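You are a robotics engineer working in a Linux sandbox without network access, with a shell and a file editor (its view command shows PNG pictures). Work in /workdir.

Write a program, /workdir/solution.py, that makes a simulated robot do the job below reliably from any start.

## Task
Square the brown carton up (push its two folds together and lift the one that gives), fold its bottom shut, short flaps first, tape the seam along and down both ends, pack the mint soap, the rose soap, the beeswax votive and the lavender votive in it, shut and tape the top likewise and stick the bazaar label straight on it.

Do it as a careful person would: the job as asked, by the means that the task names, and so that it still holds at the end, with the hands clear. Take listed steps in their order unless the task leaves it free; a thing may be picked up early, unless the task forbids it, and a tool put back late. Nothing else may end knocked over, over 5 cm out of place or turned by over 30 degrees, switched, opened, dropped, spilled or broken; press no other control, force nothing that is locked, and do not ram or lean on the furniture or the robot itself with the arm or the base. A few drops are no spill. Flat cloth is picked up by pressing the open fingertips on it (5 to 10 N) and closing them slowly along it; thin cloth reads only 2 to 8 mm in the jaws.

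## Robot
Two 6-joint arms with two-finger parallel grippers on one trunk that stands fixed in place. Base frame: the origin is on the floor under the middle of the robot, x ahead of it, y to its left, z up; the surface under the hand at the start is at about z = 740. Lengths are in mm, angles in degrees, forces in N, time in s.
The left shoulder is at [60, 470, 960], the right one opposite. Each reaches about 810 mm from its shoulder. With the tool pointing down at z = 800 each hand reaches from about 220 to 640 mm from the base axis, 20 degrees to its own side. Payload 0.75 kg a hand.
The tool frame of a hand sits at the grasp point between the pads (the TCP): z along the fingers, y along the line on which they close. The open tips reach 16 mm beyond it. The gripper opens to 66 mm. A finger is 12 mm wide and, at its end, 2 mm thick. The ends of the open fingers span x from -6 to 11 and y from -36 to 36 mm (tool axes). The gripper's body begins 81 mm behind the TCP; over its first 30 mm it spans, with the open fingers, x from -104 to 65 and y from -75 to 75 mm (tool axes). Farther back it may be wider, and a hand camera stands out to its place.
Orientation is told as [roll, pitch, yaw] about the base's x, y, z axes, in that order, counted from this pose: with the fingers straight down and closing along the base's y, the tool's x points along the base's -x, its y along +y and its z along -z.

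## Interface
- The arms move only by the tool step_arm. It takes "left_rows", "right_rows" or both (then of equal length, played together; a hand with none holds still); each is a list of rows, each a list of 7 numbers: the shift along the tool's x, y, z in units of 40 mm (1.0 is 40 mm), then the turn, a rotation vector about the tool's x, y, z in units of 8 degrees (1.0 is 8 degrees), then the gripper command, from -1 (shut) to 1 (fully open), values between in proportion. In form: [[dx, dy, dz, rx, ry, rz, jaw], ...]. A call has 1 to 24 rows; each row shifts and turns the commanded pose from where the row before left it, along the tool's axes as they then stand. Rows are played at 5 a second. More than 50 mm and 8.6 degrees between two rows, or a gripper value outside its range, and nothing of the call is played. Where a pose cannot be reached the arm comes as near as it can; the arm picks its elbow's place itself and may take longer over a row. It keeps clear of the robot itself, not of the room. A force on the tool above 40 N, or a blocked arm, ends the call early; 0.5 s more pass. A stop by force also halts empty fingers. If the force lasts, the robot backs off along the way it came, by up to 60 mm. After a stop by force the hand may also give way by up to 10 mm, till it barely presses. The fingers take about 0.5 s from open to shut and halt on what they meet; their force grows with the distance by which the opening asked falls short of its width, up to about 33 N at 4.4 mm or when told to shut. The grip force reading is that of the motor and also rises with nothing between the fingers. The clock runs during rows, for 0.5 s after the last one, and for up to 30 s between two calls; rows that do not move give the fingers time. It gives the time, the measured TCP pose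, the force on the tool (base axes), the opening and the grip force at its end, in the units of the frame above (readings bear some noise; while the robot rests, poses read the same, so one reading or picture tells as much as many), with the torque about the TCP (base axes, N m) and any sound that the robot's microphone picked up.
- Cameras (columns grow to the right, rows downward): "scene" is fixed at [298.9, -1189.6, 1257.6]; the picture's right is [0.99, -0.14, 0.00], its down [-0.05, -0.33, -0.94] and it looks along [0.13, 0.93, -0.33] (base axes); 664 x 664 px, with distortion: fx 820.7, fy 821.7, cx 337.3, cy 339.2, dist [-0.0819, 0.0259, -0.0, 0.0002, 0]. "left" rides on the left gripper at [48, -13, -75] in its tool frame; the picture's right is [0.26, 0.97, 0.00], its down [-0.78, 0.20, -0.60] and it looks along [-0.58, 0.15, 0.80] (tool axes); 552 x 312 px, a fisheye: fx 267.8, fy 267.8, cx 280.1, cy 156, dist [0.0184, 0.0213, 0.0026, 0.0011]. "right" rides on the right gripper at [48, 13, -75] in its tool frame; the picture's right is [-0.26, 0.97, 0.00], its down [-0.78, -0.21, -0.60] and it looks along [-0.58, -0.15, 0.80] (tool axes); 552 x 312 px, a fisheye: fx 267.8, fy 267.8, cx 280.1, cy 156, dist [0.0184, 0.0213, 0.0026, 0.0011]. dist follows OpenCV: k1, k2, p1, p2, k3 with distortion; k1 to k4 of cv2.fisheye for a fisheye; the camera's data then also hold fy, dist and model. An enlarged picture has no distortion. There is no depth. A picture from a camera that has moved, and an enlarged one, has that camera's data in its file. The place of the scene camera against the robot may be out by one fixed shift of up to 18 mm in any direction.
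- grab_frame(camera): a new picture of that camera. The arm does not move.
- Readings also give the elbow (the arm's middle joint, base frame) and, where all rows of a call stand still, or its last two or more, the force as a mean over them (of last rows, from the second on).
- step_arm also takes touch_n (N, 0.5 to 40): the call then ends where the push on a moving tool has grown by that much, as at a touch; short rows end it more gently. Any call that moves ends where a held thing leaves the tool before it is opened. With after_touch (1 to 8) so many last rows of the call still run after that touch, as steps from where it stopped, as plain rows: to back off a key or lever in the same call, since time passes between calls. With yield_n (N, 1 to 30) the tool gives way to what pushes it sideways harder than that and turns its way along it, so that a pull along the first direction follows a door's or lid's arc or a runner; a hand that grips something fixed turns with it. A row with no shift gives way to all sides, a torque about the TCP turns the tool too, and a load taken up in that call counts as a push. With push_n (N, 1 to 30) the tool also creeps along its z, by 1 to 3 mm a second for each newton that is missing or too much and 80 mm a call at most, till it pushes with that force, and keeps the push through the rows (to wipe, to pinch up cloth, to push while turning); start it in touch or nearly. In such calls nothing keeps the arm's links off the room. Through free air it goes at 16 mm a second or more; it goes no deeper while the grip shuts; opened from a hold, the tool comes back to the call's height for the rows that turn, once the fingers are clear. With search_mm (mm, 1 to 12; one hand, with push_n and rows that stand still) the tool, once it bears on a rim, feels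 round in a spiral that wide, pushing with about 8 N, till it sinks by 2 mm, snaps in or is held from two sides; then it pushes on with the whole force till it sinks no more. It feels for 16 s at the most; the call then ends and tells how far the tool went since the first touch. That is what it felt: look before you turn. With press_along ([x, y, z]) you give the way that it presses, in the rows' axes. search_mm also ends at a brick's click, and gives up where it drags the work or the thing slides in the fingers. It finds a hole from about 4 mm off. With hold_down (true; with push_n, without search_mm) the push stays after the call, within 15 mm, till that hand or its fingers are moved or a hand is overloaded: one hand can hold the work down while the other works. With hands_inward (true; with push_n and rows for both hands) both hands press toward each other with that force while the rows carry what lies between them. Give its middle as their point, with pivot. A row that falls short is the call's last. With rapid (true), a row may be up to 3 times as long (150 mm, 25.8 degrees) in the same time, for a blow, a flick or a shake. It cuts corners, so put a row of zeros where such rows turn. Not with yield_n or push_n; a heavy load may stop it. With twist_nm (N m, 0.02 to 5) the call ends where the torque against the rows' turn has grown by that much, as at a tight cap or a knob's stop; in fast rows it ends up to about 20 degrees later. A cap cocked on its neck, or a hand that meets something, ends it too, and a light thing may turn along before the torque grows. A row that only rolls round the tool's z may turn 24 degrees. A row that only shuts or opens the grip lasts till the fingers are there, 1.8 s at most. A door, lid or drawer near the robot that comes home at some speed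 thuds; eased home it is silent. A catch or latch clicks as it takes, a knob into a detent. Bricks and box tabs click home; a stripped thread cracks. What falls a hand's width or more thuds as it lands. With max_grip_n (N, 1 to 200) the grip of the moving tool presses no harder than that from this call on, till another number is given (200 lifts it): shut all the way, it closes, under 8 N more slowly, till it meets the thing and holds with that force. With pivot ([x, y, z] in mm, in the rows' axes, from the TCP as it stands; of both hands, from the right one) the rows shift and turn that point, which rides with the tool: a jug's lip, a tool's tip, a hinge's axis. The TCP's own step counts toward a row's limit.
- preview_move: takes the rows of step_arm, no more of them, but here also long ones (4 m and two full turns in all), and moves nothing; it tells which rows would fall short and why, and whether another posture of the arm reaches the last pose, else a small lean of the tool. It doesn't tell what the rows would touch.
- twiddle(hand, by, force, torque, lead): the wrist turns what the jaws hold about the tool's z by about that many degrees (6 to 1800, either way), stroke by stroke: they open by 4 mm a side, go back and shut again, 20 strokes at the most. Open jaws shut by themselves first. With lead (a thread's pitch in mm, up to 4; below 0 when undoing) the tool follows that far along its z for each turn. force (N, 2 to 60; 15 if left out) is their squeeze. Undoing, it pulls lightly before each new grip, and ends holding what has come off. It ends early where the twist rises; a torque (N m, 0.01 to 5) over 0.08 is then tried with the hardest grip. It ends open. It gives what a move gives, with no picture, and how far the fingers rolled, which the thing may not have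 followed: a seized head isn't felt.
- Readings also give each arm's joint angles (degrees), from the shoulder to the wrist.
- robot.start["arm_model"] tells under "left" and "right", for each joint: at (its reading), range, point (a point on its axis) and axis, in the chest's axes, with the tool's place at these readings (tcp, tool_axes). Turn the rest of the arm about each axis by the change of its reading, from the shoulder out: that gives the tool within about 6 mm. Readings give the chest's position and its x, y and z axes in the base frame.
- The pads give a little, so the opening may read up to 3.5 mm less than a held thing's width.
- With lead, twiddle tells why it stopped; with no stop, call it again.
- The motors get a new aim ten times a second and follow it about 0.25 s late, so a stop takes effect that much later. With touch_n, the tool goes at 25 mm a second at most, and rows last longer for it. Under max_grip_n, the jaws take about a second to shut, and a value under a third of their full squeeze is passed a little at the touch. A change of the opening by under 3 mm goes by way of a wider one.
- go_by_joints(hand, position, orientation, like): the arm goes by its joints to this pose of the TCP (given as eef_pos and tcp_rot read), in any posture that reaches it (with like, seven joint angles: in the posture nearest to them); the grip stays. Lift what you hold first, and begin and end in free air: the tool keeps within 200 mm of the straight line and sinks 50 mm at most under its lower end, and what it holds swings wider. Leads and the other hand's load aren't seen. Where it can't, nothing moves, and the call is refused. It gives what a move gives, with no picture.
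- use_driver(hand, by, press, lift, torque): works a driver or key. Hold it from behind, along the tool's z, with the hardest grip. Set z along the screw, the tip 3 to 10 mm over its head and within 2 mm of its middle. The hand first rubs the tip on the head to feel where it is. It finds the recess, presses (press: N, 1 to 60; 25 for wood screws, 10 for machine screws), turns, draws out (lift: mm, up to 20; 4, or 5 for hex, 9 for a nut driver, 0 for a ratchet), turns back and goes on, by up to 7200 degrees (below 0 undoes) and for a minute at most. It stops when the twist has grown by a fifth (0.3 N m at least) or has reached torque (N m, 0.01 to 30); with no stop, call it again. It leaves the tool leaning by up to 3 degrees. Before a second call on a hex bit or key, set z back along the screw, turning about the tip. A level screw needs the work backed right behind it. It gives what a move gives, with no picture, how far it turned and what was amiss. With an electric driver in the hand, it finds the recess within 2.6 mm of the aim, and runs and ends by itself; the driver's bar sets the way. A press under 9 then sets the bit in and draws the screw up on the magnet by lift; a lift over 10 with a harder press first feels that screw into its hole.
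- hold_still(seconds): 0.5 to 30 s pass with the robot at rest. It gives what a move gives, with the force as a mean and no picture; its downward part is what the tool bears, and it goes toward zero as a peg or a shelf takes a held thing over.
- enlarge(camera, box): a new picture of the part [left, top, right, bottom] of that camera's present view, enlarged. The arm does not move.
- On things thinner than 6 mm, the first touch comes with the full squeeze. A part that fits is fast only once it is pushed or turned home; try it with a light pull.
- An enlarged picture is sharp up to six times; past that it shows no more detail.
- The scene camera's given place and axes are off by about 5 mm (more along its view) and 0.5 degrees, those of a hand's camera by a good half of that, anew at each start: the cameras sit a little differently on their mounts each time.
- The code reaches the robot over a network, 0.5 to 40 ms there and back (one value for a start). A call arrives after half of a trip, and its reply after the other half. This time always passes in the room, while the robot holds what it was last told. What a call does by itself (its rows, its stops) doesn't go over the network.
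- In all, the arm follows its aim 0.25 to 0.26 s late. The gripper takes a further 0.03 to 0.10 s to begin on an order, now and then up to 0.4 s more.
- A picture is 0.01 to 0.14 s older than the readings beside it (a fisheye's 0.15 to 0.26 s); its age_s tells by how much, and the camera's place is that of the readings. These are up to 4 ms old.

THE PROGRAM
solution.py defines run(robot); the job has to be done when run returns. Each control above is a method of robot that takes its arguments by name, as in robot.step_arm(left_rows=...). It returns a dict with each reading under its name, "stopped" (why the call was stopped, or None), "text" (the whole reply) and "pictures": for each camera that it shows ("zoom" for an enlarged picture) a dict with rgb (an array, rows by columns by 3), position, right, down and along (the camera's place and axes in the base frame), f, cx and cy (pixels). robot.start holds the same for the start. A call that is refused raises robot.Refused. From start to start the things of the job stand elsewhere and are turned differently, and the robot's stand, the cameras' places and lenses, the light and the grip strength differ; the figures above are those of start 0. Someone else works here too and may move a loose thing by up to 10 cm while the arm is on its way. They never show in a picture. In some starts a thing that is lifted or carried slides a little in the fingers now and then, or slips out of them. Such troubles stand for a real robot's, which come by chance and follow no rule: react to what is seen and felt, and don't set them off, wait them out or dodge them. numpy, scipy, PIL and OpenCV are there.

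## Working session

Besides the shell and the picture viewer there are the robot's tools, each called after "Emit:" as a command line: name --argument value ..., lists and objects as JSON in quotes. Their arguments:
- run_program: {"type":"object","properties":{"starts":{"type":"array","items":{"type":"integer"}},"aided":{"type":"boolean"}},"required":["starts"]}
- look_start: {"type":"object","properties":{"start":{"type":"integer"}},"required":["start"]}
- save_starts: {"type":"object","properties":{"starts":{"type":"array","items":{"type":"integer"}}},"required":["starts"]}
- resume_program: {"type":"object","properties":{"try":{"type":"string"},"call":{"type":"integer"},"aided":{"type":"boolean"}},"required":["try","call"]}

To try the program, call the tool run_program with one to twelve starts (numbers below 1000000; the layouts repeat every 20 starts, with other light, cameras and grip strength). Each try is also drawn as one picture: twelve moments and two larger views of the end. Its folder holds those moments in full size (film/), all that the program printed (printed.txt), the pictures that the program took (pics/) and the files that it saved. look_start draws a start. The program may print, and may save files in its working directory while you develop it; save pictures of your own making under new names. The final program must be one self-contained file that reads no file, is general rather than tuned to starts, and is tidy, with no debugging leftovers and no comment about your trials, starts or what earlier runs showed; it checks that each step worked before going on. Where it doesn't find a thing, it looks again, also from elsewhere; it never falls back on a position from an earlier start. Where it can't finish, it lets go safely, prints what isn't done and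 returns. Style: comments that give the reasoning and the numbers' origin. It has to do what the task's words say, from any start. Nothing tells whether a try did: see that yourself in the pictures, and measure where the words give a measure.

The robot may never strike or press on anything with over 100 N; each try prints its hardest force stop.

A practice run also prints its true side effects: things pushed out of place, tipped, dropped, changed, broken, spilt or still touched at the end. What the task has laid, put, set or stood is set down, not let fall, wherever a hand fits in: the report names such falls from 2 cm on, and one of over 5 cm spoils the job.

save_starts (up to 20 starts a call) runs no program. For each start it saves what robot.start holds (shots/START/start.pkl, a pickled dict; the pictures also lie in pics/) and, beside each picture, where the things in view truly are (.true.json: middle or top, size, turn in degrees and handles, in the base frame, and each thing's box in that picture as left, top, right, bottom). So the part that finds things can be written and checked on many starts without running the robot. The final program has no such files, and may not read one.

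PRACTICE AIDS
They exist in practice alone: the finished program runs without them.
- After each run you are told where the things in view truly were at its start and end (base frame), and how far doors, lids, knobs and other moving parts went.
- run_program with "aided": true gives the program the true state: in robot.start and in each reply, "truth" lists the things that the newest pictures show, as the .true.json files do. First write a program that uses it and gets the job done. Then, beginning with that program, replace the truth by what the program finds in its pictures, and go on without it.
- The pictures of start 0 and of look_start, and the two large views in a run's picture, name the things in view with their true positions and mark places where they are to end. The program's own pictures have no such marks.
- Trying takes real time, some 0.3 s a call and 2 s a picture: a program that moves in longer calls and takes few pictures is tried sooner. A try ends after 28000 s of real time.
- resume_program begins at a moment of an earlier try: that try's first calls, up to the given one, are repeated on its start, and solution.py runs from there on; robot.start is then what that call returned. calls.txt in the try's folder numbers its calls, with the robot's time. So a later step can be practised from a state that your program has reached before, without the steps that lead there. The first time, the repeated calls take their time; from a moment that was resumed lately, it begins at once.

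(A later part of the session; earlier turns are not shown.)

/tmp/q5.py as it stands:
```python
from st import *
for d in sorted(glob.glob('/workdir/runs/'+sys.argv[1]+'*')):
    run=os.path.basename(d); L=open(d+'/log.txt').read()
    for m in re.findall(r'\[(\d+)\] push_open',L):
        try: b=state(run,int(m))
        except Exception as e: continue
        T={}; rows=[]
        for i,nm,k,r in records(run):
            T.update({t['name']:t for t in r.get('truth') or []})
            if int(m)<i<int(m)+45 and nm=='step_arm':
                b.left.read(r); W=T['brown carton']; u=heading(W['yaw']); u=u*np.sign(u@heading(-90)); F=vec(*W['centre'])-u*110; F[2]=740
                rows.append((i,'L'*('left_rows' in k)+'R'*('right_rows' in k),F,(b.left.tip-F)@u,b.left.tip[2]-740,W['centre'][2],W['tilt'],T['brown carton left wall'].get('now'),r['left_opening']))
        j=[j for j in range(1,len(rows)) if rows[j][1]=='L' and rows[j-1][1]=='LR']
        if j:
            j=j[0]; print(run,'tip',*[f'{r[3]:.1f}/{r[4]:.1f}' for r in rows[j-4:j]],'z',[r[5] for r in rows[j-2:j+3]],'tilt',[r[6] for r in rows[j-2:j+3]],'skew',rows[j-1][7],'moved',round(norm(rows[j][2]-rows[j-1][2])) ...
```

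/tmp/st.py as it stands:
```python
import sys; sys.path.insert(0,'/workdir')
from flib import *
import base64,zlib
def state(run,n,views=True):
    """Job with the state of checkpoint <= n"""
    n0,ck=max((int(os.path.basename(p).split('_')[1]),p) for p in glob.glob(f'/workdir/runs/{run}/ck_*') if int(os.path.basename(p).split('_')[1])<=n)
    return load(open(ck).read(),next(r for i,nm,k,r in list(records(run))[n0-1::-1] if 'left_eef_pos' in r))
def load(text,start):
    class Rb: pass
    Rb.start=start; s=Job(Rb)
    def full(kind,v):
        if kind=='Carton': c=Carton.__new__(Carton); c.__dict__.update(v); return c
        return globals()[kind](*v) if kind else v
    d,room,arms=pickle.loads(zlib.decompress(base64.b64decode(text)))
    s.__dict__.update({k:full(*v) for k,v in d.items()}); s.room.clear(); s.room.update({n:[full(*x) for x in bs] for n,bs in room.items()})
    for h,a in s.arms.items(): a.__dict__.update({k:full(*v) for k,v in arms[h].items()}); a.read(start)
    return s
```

Emit:
run_program --starts '[63,43,83,103,80,68,69,75]' --aided true

```text
start 63: the program ran to its end; ended at 700 s after 343 calls; force stops 0; side effects: none; picture: runs/093_start63/film.png
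truly, at the start (base frame, mm): brown carton middle [448.0, -230.0, 742.0], turned -56.0 degrees; mint soap middle [624.0, -140.0, 753.0], turned -44.0 degrees; brown carton inside top [411.0, -255.0, 818.0], turned -56.0 degrees; rose soap middle [412.0, 90.0, 753.0], turned 178.0 degrees; beeswax votive middle [340.0, 112.0, 758.0], turned -119.0 degrees; lavender votive middle [480.0, -2.0, 758.0], turned 153.0 degrees; bazaar label middle [629.0, 44.0, 815.0], turned -83.0 degrees; brown carton left bottom flap middle [358.0, -249.0, 748.0], turned to 0.0 degrees (shut 90.0, open 0.0); brown carton left wall middle [428.0, -201.0, 748.0], turned to 2.0 degrees (shut 90.0, open 0.0); brown carton front bottom flap middle [374.0, -280.0, 742.0], turned to 0.0 degrees (shut 90.0, open 0.0); brown carton left top flap middle [498.0, -154.0, 748.0], turned to 0.0 degrees (shut 90.0, open 0.0); brown carton front top flap middle [521.0, -180.0, 742.0], turned to 0.0 degrees (shut 90.0, open 0.0); brown carton back bottom flap middle [459.0, -404.0, 751.0], turned to 0.0 degrees (shut 90.0, open 0.0); brown carton back wall middle [532.0, -354.0, 751.0], turned to 178.0 degrees (shut 90.0, open 0.0); brown carton right bottom flap middle [482.0, -431.0, 744.0], turned to -0.0 degrees (shut 90.0, open 0.0); brown carton right wall middle [552.0, -383.0, 744.0], turned to 2.0 degrees (shut 90.0, open 0.0)
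truly, at the end (base frame, mm): brown carton middle [325.0, -234.0, 866.0], turned -47.0 degrees; mint soap middle [617.0, -719.0, 753.0], turned -45.0 degrees; rose soap middle [418.0, 13.0, 753.0], turned 157.0 degrees; beeswax votive middle [361.0, -4.0, 758.0], turned -142.0 degrees; lavender votive middle [352.0, 39.0, 763.0], turned -175.0 degrees; bazaar label middle [629.0, 44.0, 815.0], turned -83.0 degrees; brown carton front bottom flap middle [325.0, -234.0, 955.0], turned to 0.3 degrees (shut 90.0, open 0.0); brown carton right bottom flap middle [466.0, -275.0, 951.0], turned to 0.1 degrees (shut 90.0, open 0.0); brown carton right wall middle [466.0, -275.0, 866.0], turned to 78.6 degrees (shut 90.0, open 0.0); brown carton back bottom flap middle [455.0, -151.0, 955.0], turned to -1.4 degrees (shut 90.0, open 0.0); brown carton front top flap middle [325.0, -233.0, 778.0], turned to 1.4 degrees (shut 90.0, open 0.0); brown carton left bottom flap middle [313.0, -111.0, 951.0], turned to 0.0 degrees (shut 90.0, open 0.0); brown carton right top flap middle [466.0, -275.0, 782.0], turned to 0.0 degrees (shut 90.0, open 0.0); brown carton back wall middle [455.0, -152.0, 866.0], turned to 101.4 degrees (shut 90.0, open 0.0); brown carton left wall middle [313.0, -111.0, 866.0], turned to 78.6 degrees (shut 90.0, open 0.0); brown carton back top flap middle [454.0, -152.0, 778.0], turned to 0.3 degrees (shut 90.0, open 0.0)
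truly, parts that move: brown carton left bottom flap turns from 90 (shut) to 0 (open) degrees: 0 at the start, 0 to 0 on the way, 0 at the end; brown carton left wall turns from 90 (shut) to 0 (open) degrees: 2 at the start, 2 to 118.4 on the way, 78.6 at the end; brown carton front bottom flap turns from 90 (shut) to 0 (open) degrees: 0 at the start, 0 to 0.3 on the way, 0.3 at the end; brown carton left top flap turns from 90 (shut) to 0 (open) degrees: 0 at the start, 0 to 0 on the way, 0 at the end; brown carton front top flap turns from 90 (shut) to 0 (open) degrees: 0 at the start, 0 to 1.4 on the way, 1.4 at the end; brown carton back bottom flap turns from 90 (shut) to 0 (open) degrees: 0 at the start, -3 to 0 on the way, -1.4 at the end; brown carton back wall turns from 90 (shut) to 0 (open) degrees: 178 at the start, 61.6 to 178 on the way, 101.4 at the end; brown carton right bottom flap turns from 90 (shut) to 0 (open) degrees: -0 at the start, -0 to 0.1 on the way, 0.1 at the end

start 43: the program ran to its end; ended at 351 s after 214 calls; force stops 0; side effects: none; picture: runs/093_start43/film.png
truly, at the start (base frame, mm): mint soap middle [624.0, -140.0, 753.0], turned -44.0 degrees; brown carton inside top [411.0, -255.0, 818.0], turned -56.0 degrees; rose soap middle [412.0, 90.0, 753.0], turned 178.0 degrees; beeswax votive middle [340.0, 112.0, 758.0], turned -119.0 degrees; lavender votive middle [480.0, -2.0, 758.0], turned 153.0 degrees; bazaar label middle [629.0, 44.0, 815.0], turned -83.0 degrees; brown carton back bottom flap middle [459.0, -404.0, 751.0], turned to 0.0 degrees (shut 90.0, open 0.0); brown carton back wall middle [532.0, -354.0, 751.0], turned to 178.0 degrees (shut 90.0, open 0.0); brown carton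 front bottom flap middle [374.0, -280.0, 742.0], turned to 0.0 degrees (shut 90.0, open 0.0); brown carton right bottom flap middle [482.0, -431.0, 744.0], turned to -0.0 degrees (shut 90.0, open 0.0); brown carton left bottom flap middle [358.0, -249.0, 748.0], turned to 0.0 degrees (shut 90.0, open 0.0); brown carton right wall middle [552.0, -383.0, 744.0], turned to 2.0 degrees (shut 90.0, open 0.0); brown carton left wall middle [428.0, -201.0, 748.0], turned to 2.0 degrees (shut 90.0, open 0.0); brown carton back top flap middle [605.0, -304.0, 751.0], turned to 0.0 degrees (shut 90.0, open 0.0); brown carton right top flap middle [622.0, -335.0, 744.0], turned to -0.0 degrees (shut 90.0, open 0.0); brown carton front top flap middle [521.0, -180.0, 742.0], turned to 0.0 degrees (shut 90.0, open 0.0)
truly, at the end (base frame, mm): brown carton middle [322.0, -234.0, 866.0], turned -45.0 degrees; mint soap middle [617.0, -714.0, 753.0], turned -46.0 degrees; lavender votive middle [484.0, 14.0, 758.0], turned 150.0 degrees; bazaar label middle [629.0, 44.0, 815.0], turned -83.0 degrees; brown carton back wall middle [447.0, -146.0, 866.0], turned to 99.6 degrees (shut 90.0, open 0.0); brown carton back top flap middle [447.0, -146.0, 778.0], turned to 0.4 degrees (shut 90.0, open 0.0); brown carton back bottom flap middle [448.0, -145.0, 955.0], turned to -1.4 degrees (shut 90.0, open 0.0); label feeder middle [655.0, 48.0, 777.0], turned -83.0 degrees; brown carton left top flap middle [306.0, -110.0, 782.0], turned to 0.2 degrees (shut 90.0, open 0.0); brown carton left bottom flap middle [306.0, -110.0, 951.0], turned to 0.2 degrees (shut 90.0, open 0.0); brown carton front bottom flap middle [322.0, -234.0, 955.0], turned to 0.8 degrees (shut 90.0, open 0.0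); brown carton right bottom flap middle [462.0, -270.0, 951.0], turned to 0.1 degrees (shut 90.0, open 0.0); brown carton right wall middle [463.0, -270.0, 866.0], turned to 80.4 degrees (shut 90.0, open 0.0); brown carton right top flap middle [462.0, -270.0, 782.0], turned to 0.1 degrees (shut 90.0, open 0.0); brown carton front top flap middle [322.0, -234.0, 778.0], turned to 1.2 degrees (shut 90.0, open 0.0); leaflet middle [893.0, -102.0, 873.0], turned -98.0 degrees
truly, parts that move: brown carton back bottom flap turns from 90 (shut) to 0 (open) degrees: 0 at the start, -2.1 to 0.3 on the way, -1.4 at the end; brown carton back wall turns from 90 (shut) to 0 (open) degrees: 178 at the start, 58.6 to 178 on the way, 99.6 at the end; brown carton front bottom flap turns from 90 (shut) to 0 (open) degrees: 0 at the start, 0 to 0.8 on the way, 0.8 at the end; brown carton right bottom flap turns from 90 (shut) to 0 (open) degrees: -0 at the start, -0 to 0.1 on the way, 0.1 at the end; brown carton left bottom flap turns from 90 (shut) to 0 (open) degrees: 0 at the start, 0 to 0.2 on the way, 0.2 at the end; brown carton right wall turns from 90 (shut) to 0 (open) degrees: 2 at the start, 2 to 121.4 on the way, 80.4 at the end; brown carton left wall turns from 90 (shut) to 0 (open) degrees: 2 at the start, 2 to 121.4 on the way, 80.4 at the end; brown carton back top flap turns from 90 (shut) to 0 (open) degrees: 0 at the start, 0 to 0.4 on the way, 0.4 at the end

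start 83: the program ran to its end; ended at 359 s after 187 calls; force stops 0; side effects: bazaar rose is still touched; picture: runs/093_start83/film.png
truly, at the start (base frame, mm): brown carton middle [448.0, -230.0, 742.0], turned -56.0 degrees; mint soap middle [624.0, -140.0, 753.0], turned -44.0 degrees; brown carton inside top [411.0, -255.0, 818.0], turned -56.0 degrees; rose soap middle [412.0, 90.0, 753.0], turned 178.0 degrees; beeswax votive middle [340.0, 112.0, 758.0], turned -119.0 degrees; lavender votive middle [480.0, -2.0, 758.0], turned 153.0 degrees; bazaar label middle [629.0, 44.0, 815.0], turned -83.0 degrees; brown carton left bottom flap middle [358.0, -249.0, 748.0], turned to 0.0 degrees (shut 90.0, open 0.0); brown carton left wall middle [428.0, -201.0, 748.0], turned to 2.0 degrees (shut 90.0, open 0.0); brown carton front bottom flap middle [374.0, -280.0, 742.0], turned to 0.0 degrees (shut 90.0, open 0.0); brown carton left top flap middle [498.0, -154.0, 748.0], turned to 0.0 degrees (shut 90.0, open 0.0); brown carton front top flap middle [521.0, -180.0, 742.0], turned to 0.0 degrees (shut 90.0, open 0.0); brown carton back bottom flap middle [459.0, -404.0, 751.0], turned to 0.0 degrees (shut 90.0, open 0.0); brown carton back wall middle [532.0, -354.0, 751.0], turned to 178.0 degrees (shut 90.0, open 0.0); brown carton right bottom flap middle [482.0, -431.0, 744.0], turned to -0.0 degrees (shut 90.0, open 0.0); brown carton right wall middle [552.0, -383.0, 744.0], turned to 2.0 degrees (shut 90.0, open 0.0)
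truly, at the end (base frame, mm): brown carton middle [320.0, -222.0, 866.0], turned -47.0 degrees; mint soap middle [615.0, -713.0, 753.0], turned -45.0 degrees; rose soap middle [352.0, -6.0, 806.0], turned -131.0 degrees; beeswax votive middle [340.0, 112.0, 758.0], turned -119.0 degrees; lavender votive middle [480.0, -2.0, 758.0], turned 153.0 degrees; bazaar label middle [629.0, 44.0, 815.0], turned -83.0 degrees; brown carton left top flap middle [311.0, -102.0, 782.0], turned to 0.0 degrees (shut 90.0, open 0.0); brown carton left wall middle [311.0, -102.0, 866.0], turned to 76.2 degrees (shut 90.0, open 0.0); brown carton left bottom flap middle [311.0, -102.0, 951.0], turned to 0.0 degrees (shut 90.0, open 0.0); brown carton back top flap middle [453.0, -146.0, 778.0], turned to 0.2 degrees (shut 90.0, open 0.0); brown carton back wall middle [453.0, -146.0, 866.0], turned to 103.8 degrees (shut 90.0, open 0.0); brown carton front top flap middle [321.0, -222.0, 778.0], turned to 0.7 degrees (shut 90.0, open 0.0); brown carton back bottom flap middle [454.0, -145.0, 955.0], turned to -1.4 degrees (shut 90.0, open 0.0); brown carton front bottom flap middle [320.0, -222.0, 955.0], turned to 0.1 degrees (shut 90.0, open 0.0); brown carton right top flap middle [463.0, -266.0, 782.0], turned to 0.0 degrees (shut 90.0, open 0.0); brown carton right wall middle [463.0, -266.0, 866.0], turned to 76.2 degrees (shut 90.0, open 0.0)
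truly, parts that move: brown carton left bottom flap turns from 90 (shut) to 0 (open) degrees: 0 at the start, 0 to 0 on the way, 0 at the end; brown carton left wall turns from 90 (shut) to 0 (open) degrees: 2 at the start, 2 to 115 on the way, 76.2 at the end; brown carton front bottom flap turns from 90 (shut) to 0 (open) degrees: 0 at the start, 0 to 0.1 on the way, 0.1 at the end; brown carton left top flap turns from 90 (shut) to 0 (open) degrees: 0 at the start, 0 to 0 on the way, 0 at the end; brown carton front top flap turns from 90 (shut) to 0 (open) degrees: 0 at the start, 0 to 0.7 on the way, 0.7 at the end; brown carton back bottom flap turns from 90 (shut) to 0 (open) degrees: 0 at the start, -3.3 to 0 on the way, -1.4 at the end; brown carton back wall turns from 90 (shut) to 0 (open) degrees: 178 at the start, 65 to 178 on the way, 103.8 at the end; brown carton right bottom flap turns from 90 (shut) to 0 (open) degrees: -0 at the start, -0 to 0.1 on the way, 0.1 at the end

start 103: the program ran to its end; ended at 360 s after 195 calls; force stops 0; side effects: bazaar rose is still touched; picture: runs/093_start103/film.png
truly, at the start (base frame, mm): brown carton middle [448.0, -230.0, 742.0], turned -56.0 degrees; mint soap middle [624.0, -140.0, 753.0], turned -44.0 degrees; brown carton inside top [411.0, -255.0, 818.0], turned -56.0 degrees; rose soap middle [412.0, 90.0, 753.0], turned 178.0 degrees; beeswax votive middle [340.0, 112.0, 758.0], turned -119.0 degrees; lavender votive middle [480.0, -2.0, 758.0], turned 153.0 degrees; bazaar label middle [629.0, 44.0, 815.0], turned -83.0 degrees; brown carton left bottom flap middle [358.0, -249.0, 748.0], turned to 0.0 degrees (shut 90.0, open 0.0); brown carton left wall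 middle [428.0, -201.0, 748.0], turned to 2.0 degrees (shut 90.0, open 0.0); brown carton front bottom flap middle [374.0, -280.0, 742.0], turned to 0.0 degrees (shut 90.0, open 0.0); brown carton left top flap middle [498.0, -154.0, 748.0], turned to 0.0 degrees (shut 90.0, open 0.0); brown carton front top flap middle [521.0, -180.0, 742.0], turned to 0.0 degrees (shut 90.0, open 0.0); brown carton back bottom flap middle [459.0, -404.0, 751.0], turned to 0.0 degrees (shut 90.0, open 0.0); brown carton back wall middle [532.0, -354.0, 751.0], turned to 178.0 degrees (shut 90.0, open 0.0); brown carton back top flap middle [605.0, -304.0, 751.0], turned to 0.0 degrees (shut 90.0, open 0.0); label feeder middle [655.0, 48.0, 777.0], turned -83.0 degrees
truly, at the end (base frame, mm): brown carton middle [322.0, -233.0, 866.0], turned -46.0 degrees; mint soap middle [330.0, 27.0, 753.0], turned 0.0 degrees; rose soap middle [446.0, 65.0, 807.0], turned -90.0 degrees; beeswax votive middle [340.0, 112.0, 758.0], turned -119.0 degrees; lavender votive middle [480.0, -2.0, 758.0], turned 153.0 degrees; bazaar label middle [629.0, 44.0, 815.0], turned -83.0 degrees; label feeder middle [655.0, 48.0, 777.0], turned -83.0 degrees; brown carton back top flap middle [452.0, -152.0, 778.0], turned to 0.1 degrees (shut 90.0, open 0.0); brown carton back wall middle [452.0, -152.0, 866.0], turned to 102.2 degrees (shut 90.0, open 0.0); brown carton left top flap middle [310.0, -111.0, 782.0], turned to 0.0 degrees (shut 90.0, open 0.0); brown carton left wall middle [310.0, -111.0, 866.0], turned to 77.8 degrees (shut 90.0, open 0.0); brown carton front bottom flap middle [322.0, -232.0, 955.0], turned to 0.6 degrees (shut 90.0, open 0.0); brown carton right bottom flap middle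 [464.0, -273.0, 951.0], turned to 0.0 degrees (shut 90.0, open 0.0); brown carton back bottom flap middle [453.0, -151.0, 955.0], turned to -1.4 degrees (shut 90.0, open 0.0); brown carton left bottom flap middle [310.0, -111.0, 951.0], turned to 0.0 degrees (shut 90.0, open 0.0); brown carton right wall middle [464.0, -273.0, 866.0], turned to 77.8 degrees (shut 90.0, open 0.0)
truly, parts that move: brown carton left bottom flap turns from 90 (shut) to 0 (open) degrees: 0 at the start, 0 to 0 on the way, 0 at the end; brown carton left wall turns from 90 (shut) to 0 (open) degrees: 2 at the start, 2 to 116.8 on the way, 77.8 at the end; brown carton front bottom flap turns from 90 (shut) to 0 (open) degrees: 0 at the start, 0 to 0.7 on the way, 0.6 at the end; brown carton left top flap turns from 90 (shut) to 0 (open) degrees: 0 at the start, 0 to 0 on the way, 0 at the end; brown carton front top flap turns from 90 (shut) to 0 (open) degrees: 0 at the start, 0 to 1.1 on the way, 1.1 at the end; brown carton back bottom flap turns from 90 (shut) to 0 (open) degrees: 0 at the start, -2.5 to 0 on the way, -1.4 at the end; brown carton back wall turns from 90 (shut) to 0 (open) degrees: 178 at the start, 63.2 to 178 on the way, 102.2 at the end; brown carton back top flap turns from 90 (shut) to 0 (open) degrees: 0 at the start, 0 to 0.1 on the way, 0.1 at the end

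start 80: the program ran to its end; ended at 277 s after 141 calls; force stops 0; side effects: bazaar mint is still touched; picture: runs/093_start80/film.png
truly, at the start (base frame, mm): brown carton middle [473.0, -105.0, 742.0], turned -97.0 degrees; mint soap middle [352.0, 87.0, 753.0], turned 80.0 degrees; brown carton inside top [429.0, -99.0, 818.0], turned -97.0 degrees; rose soap middle [454.0, 107.0, 753.0], turned 168.0 degrees; beeswax votive middle [385.0, 200.0, 758.0], turned 64.0 degrees; lavender votive middle [567.0, 69.0, 758.0], turned 111.0 degrees; bazaar label middle [561.0, 187.0, 815.0], turned -75.0 degrees; brown carton front bottom flap middle [385.0, -93.0, 742.0], turned to 0.0 degrees (shut 90.0, open 0.0); brown carton left bottom flap middle [393.0, -59.0, 748.0], turned to 0.0 degrees (shut 90.0, open 0.0); brown carton back bottom flap middle [366.0, -242.0, 751.0], turned to 0.0 degrees (shut 90.0, open 0.0); brown carton left wall middle [477.0, -70.0, 748.0], turned to 2.0 degrees (shut 90.0, open 0.0); brown carton right bottom flap middle [365.0, -277.0, 744.0], turned to -0.0 degrees (shut 90.0, open 0.0); brown carton back wall middle [454.0, -253.0, 751.0], turned to 178.0 degrees (shut 90.0, open 0.0); brown carton left top flap middle [562.0, -81.0, 748.0], turned to 0.0 degrees (shut 90.0, open 0.0); brown carton front top flap middle [561.0, -116.0, 742.0], turned to 0.0 degrees (shut 90.0, open 0.0); brown carton back top flap middle [542.0, -265.0, 751.0], turned to 0.0 degrees (shut 90.0, open 0.0)
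truly, at the end (base frame, mm): brown carton middle [325.0, -239.0, 866.0], turned -47.0 degrees; mint soap middle [344.0, 21.0, 809.0], turned -70.0 degrees; rose soap middle [455.0, 127.0, 753.0], turned 169.0 degrees; beeswax votive middle [385.0, 200.0, 758.0], turned 64.0 degrees; lavender votive middle [569.0, 77.0, 758.0], turned 110.0 degrees; bazaar label middle [561.0, 187.0, 815.0], turned -75.0 degrees; brown carton left top flap middle [313.0, -115.0, 782.0], turned to 0.1 degrees (shut 90.0, open 0.0); brown carton left wall middle [313.0, -115.0, 866.0], turned to 79.7 degrees (shut 90.0, open 0.0); brown carton left bottom flap middle [314.0, -116.0, 951.0], turned to 1.3 degrees (shut 90.0, open 0.0); brown carton back top flap middle [454.0, -155.0, 778.0], turned to 0.1 degrees (shut 90.0, open 0.0); brown carton back wall middle [454.0, -155.0, 866.0], turned to 100.3 degrees (shut 90.0, open 0.0); brown carton front bottom flap middle [325.0, -239.0, 955.0], turned to 0.0 degrees (shut 90.0, open 0.0); brown carton back bottom flap middle [455.0, -154.0, 955.0], turned to -1.4 degrees (shut 90.0, open 0.0); brown carton right bottom flap middle [466.0, -279.0, 951.0], turned to -0.0 degrees (shut 90.0, open 0.0); brown carton front top flap middle [326.0, -238.0, 778.0], turned to 1.2 degrees (shut 90.0, open 0.0); brown carton right wall middle [466.0, -279.0, 866.0], turned to 79.7 degrees (shut 90.0, open 0.0)
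truly, parts that move: brown carton front bottom flap turns from 90 (shut) to 0 (open) degrees: 0 at the start, 0 to 0.1 on the way, 0 at the end; brown carton left bottom flap turns from 90 (shut) to 0 (open) degrees: 0 at the start, 0 to 1.3 on the way, 1.3 at the end; brown carton back bottom flap turns from 90 (shut) to 0 (open) degrees: 0 at the start, -2.1 to 0 on the way, -1.4 at the end; brown carton left wall turns from 90 (shut) to 0 (open) degrees: 2 at the start, 2 to 118.6 on the way, 79.7 at the end; brown carton right bottom flap turns from 90 (shut) to 0 (open) degrees: -0 at the start, -0 to -0 on the way, -0 at the end; brown carton back wall turns from 90 (shut) to 0 (open) degrees: 178 at the start, 61.4 to 178 on the way, 100.3 at the end; brown carton left top flap turns from 90 (shut) to 0 (open) degrees: 0 at the start, 0 to 0.1 on the way, 0.1 at the end; brown carton front top flap turns from 90 (shut) to 0 (open) degrees: 0 at the start, 0 to 1.2 on the way, 1.2 at the end

start 68: the program ran to its end; ended at 311 s after 182 calls; force stops 0; side effects: bazaar rose is still touched; picture: runs/093_start68/film.png
truly, at the start (base frame, mm): brown carton middle [454.0, -125.0, 742.0], turned -65.0 degrees; mint soap middle [392.0, 204.0, 753.0], turned 61.0 degrees; brown carton inside top [413.0, -144.0, 818.0], turned -65.0 degrees; rose soap middle [517.0, 201.0, 753.0], turned -69.0 degrees; beeswax votive middle [393.0, 113.0, 758.0], turned -170.0 degrees; lavender votive middle [483.0, 77.0, 758.0], turned 166.0 degrees; bazaar label middle [644.0, 117.0, 815.0], turned -76.0 degrees; brown carton left bottom flap middle [362.0, -130.0, 748.0], turned to 0.0 degrees (shut 90.0, open 0.0); brown carton front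 bottom flap middle [374.0, -163.0, 742.0], turned to 0.0 degrees (shut 90.0, open 0.0); brown carton left wall middle [439.0, -94.0, 748.0], turned to 2.0 degrees (shut 90.0, open 0.0); brown carton back bottom flap middle [438.0, -299.0, 751.0], turned to 0.0 degrees (shut 90.0, open 0.0); brown carton back wall middle [518.0, -261.0, 751.0], turned to 178.0 degrees (shut 90.0, open 0.0); brown carton left top flap middle [516.0, -57.0, 748.0], turned to 0.0 degrees (shut 90.0, open 0.0); brown carton right bottom flap middle [456.0, -329.0, 744.0], turned to -0.0 degrees (shut 90.0, open 0.0); brown carton front top flap middle [534.0, -87.0, 742.0], turned to 0.0 degrees (shut 90.0, open 0.0); brown carton right wall middle [533.0, -293.0, 744.0], turned to 2.0 degrees (shut 90.0, open 0.0)
truly, at the end (base frame, mm): brown carton middle [324.0, -237.0, 866.0], turned -48.0 degrees; rose soap middle [321.0, -2.0, 805.0], turned -148.0 degrees; beeswax votive middle [350.0, 135.0, 758.0], turned 178.0 degrees; lavender votive middle [482.0, 82.0, 758.0], turned 168.0 degrees; bazaar label middle [644.0, 117.0, 815.0], turned -76.0 degrees; brown carton left top flap middle [314.0, -114.0, 782.0], turned to 1.3 degrees (shut 90.0, open 0.0); brown carton left wall middle [314.0, -113.0, 866.0], turned to 79.6 degrees (shut 90.0, open 0.0); brown carton left bottom flap middle [314.0, -113.0, 951.0], turned to 0.0 degrees (shut 90.0, open 0.0); brown carton back top flap middle [454.0, -156.0, 778.0], turned to 0.2 degrees (shut 90.0, open 0.0); brown carton back wall middle [454.0, -155.0, 866.0], turned to 100.4 degrees (shut 90.0, open 0.0); brown carton front bottom flap middle [324.0, -237.0, 955.0], turned to 0.1 degrees (shut 90.0, open 0.0); brown carton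 front top flap middle [324.0, -237.0, 778.0], turned to 1.0 degrees (shut 90.0, open 0.0); brown carton back bottom flap middle [454.0, -155.0, 955.0], turned to -1.3 degrees (shut 90.0, open 0.0); brown carton right bottom flap middle [464.0, -279.0, 951.0], turned to -0.0 degrees (shut 90.0, open 0.0); brown carton right wall middle [464.0, -279.0, 866.0], turned to 79.6 degrees (shut 90.0, open 0.0); brown carton right top flap middle [464.0, -279.0, 782.0], turned to -0.0 degrees (shut 90.0, open 0.0)
truly, parts that move: brown carton left bottom flap turns from 90 (shut) to 0 (open) degrees: 0 at the start, 0 to 0 on the way, 0 at the end; brown carton front bottom flap turns from 90 (shut) to 0 (open) degrees: 0 at the start, 0 to 0.1 on the way, 0.1 at the end; brown carton left wall turns from 90 (shut) to 0 (open) degrees: 2 at the start, 2 to 120.5 on the way, 79.6 at the end; brown carton back bottom flap turns from 90 (shut) to 0 (open) degrees: 0 at the start, -3 to 0 on the way, -1.3 at the end; brown carton back wall turns from 90 (shut) to 0 (open) degrees: 178 at the start, 59.5 to 178 on the way, 100.4 at the end; brown carton left top flap turns from 90 (shut) to 0 (open) degrees: 0 at the start, 0 to 1.3 on the way, 1.3 at the end; brown carton right bottom flap turns from 90 (shut) to 0 (open) degrees: -0 at the start, -0 to -0 on the way, -0 at the end; brown carton front top flap turns from 90 (shut) to 0 (open) degrees: 0 at the start, 0 to 1 on the way, 1 at the end

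start 69: the program ran to its end; ended at 466 s after 180 calls; force stops 0; side effects: none; picture: runs/093_start69/film.png
truly, at the start (base frame, mm): brown carton middle [346.0, -242.0, 742.0], turned -87.0 degrees; mint soap middle [367.0, 30.0, 753.0], turned -105.0 degrees; brown carton inside top [302.0, -244.0, 818.0], turned -87.0 degrees; rose soap middle [467.0, 64.0, 753.0], turned 93.0 degrees; beeswax votive middle [345.0, 120.0, 758.0], turned -22.0 degrees; lavender votive middle [355.0, -53.0, 758.0], turned 12.0 degrees; bazaar label middle [586.0, -47.0, 815.0], turned -85.0 degrees; brown carton back top flap middle [442.0, -388.0, 751.0], turned to 0.0 degrees (shut 90.0, open 0.0); brown carton front top flap middle [435.0, -238.0, 742.0], turned to 0.0 degrees (shut 90.0, open 0.0); brown carton left top flap middle [430.0, -203.0, 748.0], turned to 0.0 degrees (shut 90.0, open 0.0); brown carton back wall middle [353.0, -392.0, 751.0], turned to 178.0 degrees (shut 90.0, open 0.0); brown carton left wall middle [345.0, -207.0, 748.0], turned to 2.0 degrees (shut 90.0, open 0.0); brown carton back bottom flap middle [264.0, -396.0, 751.0], turned to 0.0 degrees (shut 90.0, open 0.0); brown carton front bottom flap middle [258.0, -246.0, 742.0], turned to 0.0 degrees (shut 90.0, open 0.0); brown carton left bottom flap middle [260.0, -211.0, 748.0], turned to 0.0 degrees (shut 90.0, open 0.0); red tape gun middle [447.0, -605.0, 769.0], turned 25.0 degrees
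truly, at the end (base frame, mm): brown carton middle [346.0, -242.0, 742.0], turned -87.0 degrees; mint soap middle [367.0, 30.0, 753.0], turned -105.0 degrees; brown carton inside top [302.0, -244.0, 818.0], turned -87.0 degrees; rose soap middle [467.0, 64.0, 753.0], turned 93.0 degrees; beeswax votive middle [345.0, 120.0, 758.0], turned -22.0 degrees; lavender votive middle [355.0, -53.0, 758.0], turned 12.0 degrees; bazaar label middle [586.0, -47.0, 815.0], turned -85.0 degrees; label feeder middle [612.0, -44.0, 777.0], turned -85.0 degrees; brown carton left top flap middle [430.0, -203.0, 748.0], turned to 0.0 degrees (shut 90.0, open 0.0); brown carton front top flap middle [435.0, -238.0, 742.0], turned to 0.0 degrees (shut 90.0, open 0.0); leaflet middle [847.0, -150.0, 873.0], turned -104.0 degrees; brown carton left wall middle [345.0, -207.0, 748.0], turned to 2.0 degrees (shut 90.0, open 0.0); brown carton back top flap middle [442.0, -388.0, 751.0], turned to 0.0 degrees (shut 90.0, open 0.0); brown carton back wall middle [353.0, -392.0, 751.0], turned to 178.0 degrees (shut 90.0, open 0.0); brown carton left bottom flap middle [260.0, -211.0, 748.0], turned to 0.0 degrees (shut 90.0, open 0.0); brown carton front bottom flap middle [258.0, -246.0, 742.0], turned to 0.0 degrees (shut 90.0, open 0.0)
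truly, parts that move: brown carton back top flap turns from 90 (shut) to 0 (open) degrees: 0 at the start, 0 to 0 on the way, 0 at the end; brown carton front top flap turns from 90 (shut) to 0 (open) degrees: 0 at the start, 0 to 0 on the way, 0 at the end; brown carton left top flap turns from 90 (shut) to 0 (open) degrees: 0 at the start, 0 to 0 on the way, 0 at the end; brown carton back wall turns from 90 (shut) to 0 (open) degrees: 178 at the start, 178 to 178 on the way, 178 at the end; brown carton left wall turns from 90 (shut) to 0 (open) degrees: 2 at the start, 2 to 2 on the way, 2 at the end; brown carton back bottom flap turns from 90 (shut) to 0 (open) degrees: 0 at the start, 0 to 0 on the way, 0 at the end; brown carton front bottom flap turns from 90 (shut) to 0 (open) degrees: 0 at the start, 0 to 0 on the way, 0 at the end; brown carton left bottom flap turns from 90 (shut) to 0 (open) degrees: 0 at the start, 0 to 0 on the way, 0 at the end

start 75: the program ran to its end; ended at 375 s after 221 calls; force stops 0; side effects: bazaar rose is still touched; picture: runs/093_start75/film.png
truly, at the start (base frame, mm): brown carton middle [402.0, -270.0, 742.0], turned -34.0 degrees; mint soap middle [321.0, -82.0, 753.0], turned -178.0 degrees; brown carton inside top [377.0, -307.0, 818.0], turned -34.0 degrees; rose soap middle [332.0, 4.0, 753.0], turned -114.0 degrees; beeswax votive middle [333.0, 92.0, 758.0], turned 117.0 degrees; lavender votive middle [470.0, 17.0, 758.0], turned 130.0 degrees; bazaar label middle [600.0, -71.0, 815.0], turned -99.0 degrees; brown carton left wall middle [373.0, -251.0, 748.0], turned to 2.0 degrees (shut 90.0, open 0.0); brown carton left bottom flap middle [326.0, -321.0, 748.0], turned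 to 0.0 degrees (shut 90.0, open 0.0); brown carton front bottom flap middle [353.0, -344.0, 742.0], turned to 0.0 degrees (shut 90.0, open 0.0); brown carton left top flap middle [421.0, -180.0, 748.0], turned to 0.0 degrees (shut 90.0, open 0.0); brown carton back wall middle [526.0, -354.0, 751.0], turned to 178.0 degrees (shut 90.0, open 0.0); brown carton front top flap middle [452.0, -197.0, 742.0], turned to 0.0 degrees (shut 90.0, open 0.0); brown carton back bottom flap middle [477.0, -428.0, 751.0], turned to 0.0 degrees (shut 90.0, open 0.0); brown carton back top flap middle [576.0, -280.0, 751.0], turned to 0.0 degrees (shut 90.0, open 0.0); brown carton right bottom flap middle [508.0, -444.0, 744.0], turned to -0.0 degrees (shut 90.0, open 0.0)
truly, at the end (base frame, mm): brown carton middle [319.0, -227.0, 866.0], turned -46.0 degrees; mint soap middle [408.0, 57.0, 753.0], turned 151.0 degrees; rose soap middle [257.0, -25.0, 807.0], turned -130.0 degrees; beeswax votive middle [333.0, 92.0, 758.0], turned 117.0 degrees; bazaar label middle [600.0, -71.0, 815.0], turned -99.0 degrees; brown carton left top flap middle [309.0, -107.0, 782.0], turned to 0.3 degrees (shut 90.0, open 0.0); brown carton left wall middle [309.0, -107.0, 866.0], turned to 75.8 degrees (shut 90.0, open 0.0); brown carton left bottom flap middle [309.0, -107.0, 951.0], turned to 0.0 degrees (shut 90.0, open 0.0); brown carton front top flap middle [320.0, -226.0, 778.0], turned to 1.4 degrees (shut 90.0, open 0.0); brown carton back top flap middle [453.0, -151.0, 778.0], turned to 0.0 degrees (shut 90.0, open 0.0); brown carton back wall middle [453.0, -151.0, 866.0], turned to 104.2 degrees (shut 90.0, open 0.0); brown carton front bottom flap middle [319.0, -227.0, 955.0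], turned to 0.1 degrees (shut 90.0, open 0.0); brown carton right bottom flap middle [463.0, -270.0, 951.0], turned to 0.1 degrees (shut 90.0, open 0.0); brown carton back bottom flap middle [453.0, -150.0, 955.0], turned to -1.4 degrees (shut 90.0, open 0.0); brown carton right wall middle [463.0, -270.0, 866.0], turned to 75.8 degrees (shut 90.0, open 0.0); brown carton right top flap middle [463.0, -270.0, 782.0], turned to 0.1 degrees (shut 90.0, open 0.0)
truly, parts that move: brown carton left wall turns from 90 (shut) to 0 (open) degrees: 2 at the start, 2 to 116.5 on the way, 75.8 at the end; brown carton left bottom flap turns from 90 (shut) to 0 (open) degrees: 0 at the start, 0 to 0 on the way, 0 at the end; brown carton front bottom flap turns from 90 (shut) to 0 (open) degrees: 0 at the start, 0 to 0.1 on the way, 0.1 at the end; brown carton left top flap turns from 90 (shut) to 0 (open) degrees: 0 at the start, 0 to 0.3 on the way, 0.3 at the end; brown carton back wall turns from 90 (shut) to 0 (open) degrees: 178 at the start, 63.5 to 178 on the way, 104.2 at the end; brown carton front top flap turns from 90 (shut) to 0 (open) degrees: 0 at the start, 0 to 2.1 on the way, 1.4 at the end; brown carton back bottom flap turns from 90 (shut) to 0 (open) degrees: 0 at the start, -12.3 to 0 on the way, -1.4 at the end; brown carton back top flap turns from 90 (shut) to 0 (open) degrees: 0 at the start, 0 to 0 on the way, 0 at the end
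```

```bash
cd /workdir && for d in runs/093*; do echo == $d; grep -v " see \[\| | inside" $d/log.txt | sed 's/\.0//g' | cut -c1-170; done; cd /tmp; sed -i "s#sorted(glob.glob('/workdir/runs/09\[012\]\*'))+sorted(glob.glob('/workdir/runs/088\*'))#sorted(glob.glob('/workdir/runs/'+sys.argv[1]+'*'))#" q5.py; python3 q5.py 093 | sed 's/\.0,/,/g'
```

```text
== runs/093_start103
   [72] right set the mint soap down: gap 24 worth 2 az 90 lean 28
  [96] push_open
[159] t=278 dropped rose soap {'centre': [449, 62, 753], 'yaw': -90, 'tilt': 0} None
[163] t=292 rest rose soap {'centre': [449, 62, 753], 'yaw': -90, 'tilt': 0} [455.7 146.4   0. ]
  [181] see_fallen
    -> True [  0.   0. 753.] [451.8  57.1 269.9] {'centre': [449, 62, 753], 'yaw': -90, 'tilt': 0}
[187] t=347 recovered rose soap {'centre': [449, 62, 753], 'yaw': -90, 'tilt': 0} [451.8  57.1 269.9]
Traceback (most recent call last):
  File "solution.py", line 2576, in run
    try: f(b)
         ~^^^
  File "solution.py", line 2618, in run
    if plan and b.take(name,plan,grip): b.put_aside(); show('retaken')
                                        ~~~~~~~~~~~^^
  File "solution.py", line 1383, in put_aside
    self.put(name, plan)
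    ~~~~~~~~^^^^^^^^^^^^
  File "solution.py", line 1369, in put
    arm = self.arms[plan.hand]
                    ^^^^^^^^^
AttributeError: 'NoneType' object has no attribute 'hand'

== runs/093_start43
   [71] right set the mint soap down: gap 24 worth 5 az 45 lean 28
   [94] right set the rose soap down: gap 12 worth 5 az 45 lean 28
  [120] push_open
  [144] STOP stopped in row 6 (right hand): the arm was blocked; the commanded pose is now th
  [157] push_open
no take rose soap
no take lavender votive
== runs/093_start63
   [72] right set the mint soap down: gap 24 worth 5 az 45 lean 28
   [96] right set the rose soap down: gap 11 worth -3 az 30 lean 40
  [119] push_open
no take rose soap
[195] t=342 dropped lavender votive {'centre': [458, 129, 763], 'yaw': 162, 'tilt': 87} None
[198] t=349 rest lavender votive {'centre': [458, 129, 763], 'yaw': 162, 'tilt': 87} [474.8 168.    0. ]
  [215] see_fallen
    -> False [  0.   0. 764.] [451.5  97.4  68.2] {'centre': [458, 129, 763], 'yaw': 162, 'tilt': 87}
  [236] push_over
  [241] see_fallen
    -> False [  0.   0. 764.] [323.  150.8  88.8] {'centre': [320, 155, 763], 'yaw': -176, 'tilt': 87}
  [261] push_over
   [262] left push the lavender votive over: gap 2 worth 8 az -90 lean 50
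  [266] see_fallen
    -> False [  0.   0. 764.] [334.9 114.6 123.7] {'centre': [329, 118, 763], 'yaw': -142, 'tilt': 87}
  [287] push_over
   [289] left push the lavender votive over: gap 3 worth 4 az -60 lean 10
  [291] see_fallen
    -> False [  0.   0. 764.] [351.5  73.8 108.1] {'centre': [347, 78, 763], 'yaw': -154, 'tilt': 87}
  [312] push_over
   [314] left push the lavender votive over: gap 1 worth 5 az -90 lean 30
[319] t=652 recovered lavender votive {'centre': [352, 39, 763], 'yaw': -175, 'tilt': 87} [351.5  73.8 108.1]
[340] trouble the lavender votive is not to be seen
== runs/093_start68
   [52] left set the beeswax votive down: gap 24 worth 9 az -105 lean 28
   [73] left set the mint soap down: gap 23 worth 10 az -120 lean 15
   [85] left reach the left fold: gap 2 worth -5 az -94 lean 32
  [92] push_open
[150] t=259 dropped rose soap {'centre': [323, -4, 753], 'yaw': -148, 'tilt': 0} None
[154] t=267 rest rose soap {'centre': [323, -4, 753], 'yaw': -148, 'tilt': 0} [372.6  61.6   0. ]
  [169] see_fallen
    -> True [  0.   0. 753.] [324.5  -2.5 212. ] {'centre': [323, -4, 753], 'yaw': -148, 'tilt': 0}
[175] t=301 recovered rose soap {'centre': [323, -4, 753], 'yaw': -148, 'tilt': 0} [324.5  -2.5 212. ]
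Traceback (most recent call last):
  File "solution.py", line 2576, in run
    try: f(b)
         ~^^^
  File "solution.py", line 2618, in run
    if plan and b.take(name,plan,grip): b.put_aside(); show('retaken')
                                        ~~~~~~~~~~~^^
  File "solution.py", line 1383, in put_aside
    self.put(name, plan)
    ~~~~~~~~^^^^^^^^^^^^
  File "solution.py", line 1369, in put
    arm = self.arms[plan.hand]
                    ^^^^^^^^^
AttributeError: 'NoneType' object has no attribute 'hand'

== runs/093_start69
[178] TROUBLE look the table over the label is not to be seen
== runs/093_start75
   [45] right drag the carton: gap 23 worth -31 az 4 lean 5
   [85] left set the mint soap down: gap 10 worth 9 az -120 lean 28
   [109] left set the rose soap down: gap 23 worth 10 az -120 lean 15
  [133] push_open
[191] t=320 dropped rose soap {'centre': [257, -27, 753], 'yaw': -130, 'tilt': 0} None
[194] t=328 rest rose soap {'centre': [257, -27, 753], 'yaw': -130, 'tilt': 0} [318.6  39.9   0. ]
  [209] see_fallen
    -> True [  0.   0. 753.] [258.7 -27.  230.2] {'centre': [257, -27, 753], 'yaw': -130, 'tilt': 0}
[215] t=364 recovered rose soap {'centre': [257, -27, 753], 'yaw': -130, 'tilt': 0} [258.7 -27.  230.2]
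Traceback (most recent call last):
  File "solution.py", line 2576, in run
    try: f(b)
         ~^^^
  File "solution.py", line 2618, in run
    if plan and b.take(name,plan,grip): b.put_aside(); show('retaken')
                                        ~~~~~~~~~~~^^
  File "solution.py", line 1383, in put_aside
    self.put(name, plan)
    ~~~~~~~~^^^^^^^^^^^^
  File "solution.py", line 1369, in put
    arm = self.arms[plan.hand]
                    ^^^^^^^^^
AttributeError: 'NoneType' object has no attribute 'hand'

== runs/093_start80
   [45] left reach the left fold: gap 0 worth -4 az -82 lean 32
  [50] push_open
[109] t=219 dropped mint soap {'centre': [344, 19, 753], 'yaw': -70, 'tilt': 0} None
[114] t=234 rest mint soap {'centre': [344, 19, 753], 'yaw': -70, 'tilt': 0} [316.9 121.5   0. ]
  [129] see_fallen
    -> True [  0.   0. 753.] [346.6  18.8 290. ] {'centre': [344, 19, 753], 'yaw': -70, 'tilt': 0}
[135] t=267 recovered mint soap {'centre': [344, 19, 753], 'yaw': -70, 'tilt': 0} [346.6  18.8 290. ]
Traceback (most recent call last):
  File "solution.py", line 2576, in run
    try: f(b)
         ~^^^
  File "solution.py", line 2618, in run
    if plan and b.take(name,plan,grip): b.put_aside(); show('retaken')
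                                        ~~~~~~~~~~~^^
  File "solution.py", line 1383, in put_aside
    self.put(name, plan)
    ~~~~~~~~^^^^^^^^^^^^
  File "solution.py", line 1369, in put
    arm = self.arms[plan.hand]
                    ^^^^^^^^^
AttributeError: 'NoneType' object has no attribute 'hand'

== runs/093_start83
   [68] right set the mint soap down: gap 24 worth 5 az 45 lean 28
  [92] push_open
[150] t=269 dropped rose soap {'centre': [351, -7, 753], 'yaw': -131, 'tilt': 0} None
[154] t=282 rest rose soap {'centre': [351, -7, 753], 'yaw': -131, 'tilt': 0} [403.1  56.    0. ]
  [171] see_fallen
    -> True [  0.   0. 753.] [354.2 -10.2 228.8] {'centre': [351, -7, 753], 'yaw': -131, 'tilt': 0}
[179] t=343 recovered rose soap {'centre': [351, -7, 753], 'yaw': -131, 'tilt': 0} [354.2 -10.2 228.8]
Traceback (most recent call last):
  File "solution.py", line 2576, in run
    try: f(b)
         ~^^^
  File "solution.py", line 2618, in run
    if plan and b.take(name,plan,grip): b.put_aside(); show('retaken')
                                        ~~~~~~~~~~~^^
  File "solution.py", line 1383, in put_aside
    self.put(name, plan)
    ~~~~~~~~^^^^^^^^^^^^
  File "solution.py", line 1369, in put
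    arm = self.arms[plan.hand]
                    ^^^^^^^^^
AttributeError: 'NoneType' object has no attribute 'hand'

093_start103 tip 2.0/1.5 2.2/1.8 1.0/1.9 -10.5/1.6 z [743, 742, 742, 742, 742.0] tilt [0, 0, 0, 0, 0] skew 97.4 moved 0 3
093_start43 tip 10.6/0.8 13.7/1.3 2.4/1.3 -7.3/1.6 z [742, 742, 742, 742, 742.0] tilt [0, 0, 0, 0, 0] skew 2.0 moved 0 0
093_start43 tip 1.0/1.8 1.5/2.8 1.1/2.9 -11.7/2.9 z [744, 744, 742, 742, 742.0] tilt [1, 1, 0, 0, 0] skew 101.0 moved 0 11
093_start63 tip 0.9/1.4 1.8/6.8 1.1/7.0 -10.9/6.6 z [746, 744, 742, 742, 742.0] tilt [2, 1, 0, 0, 0] skew 99.7 moved 0 1
093_start68 tip -6.2/1.0 -6.2/1.4 -6.5/1.5 -18.3/1.3 z [743, 743, 742, 742, 742.0] tilt [1, 1, 0, 0, 0] skew 95.7 moved 0 11
093_start75 tip -0.6/0.5 -0.4/0.3 -0.3/0.6 -13.2/0.4 z [743, 743, 742, 742, 742.0] tilt [1, 1, 0, 0, 0] skew 99.4 moved 0 2
093_start80 tip -8.4/1.3 -7.9/11.2 -11.0/11.7 -25.4/11.7 z [748, 750, 742, 742, 742.0] tilt [3, 4, 0, 0, 0] skew 106.7 moved 0 6
093_start83 tip 0.8/0.9 1.0/1.1 0.9/1.4 -10.7/1.3 z [743, 743, 742, 742, 742.0] tilt [1, 1, 0, 0, 0] skew 97.2 moved 5 5
```

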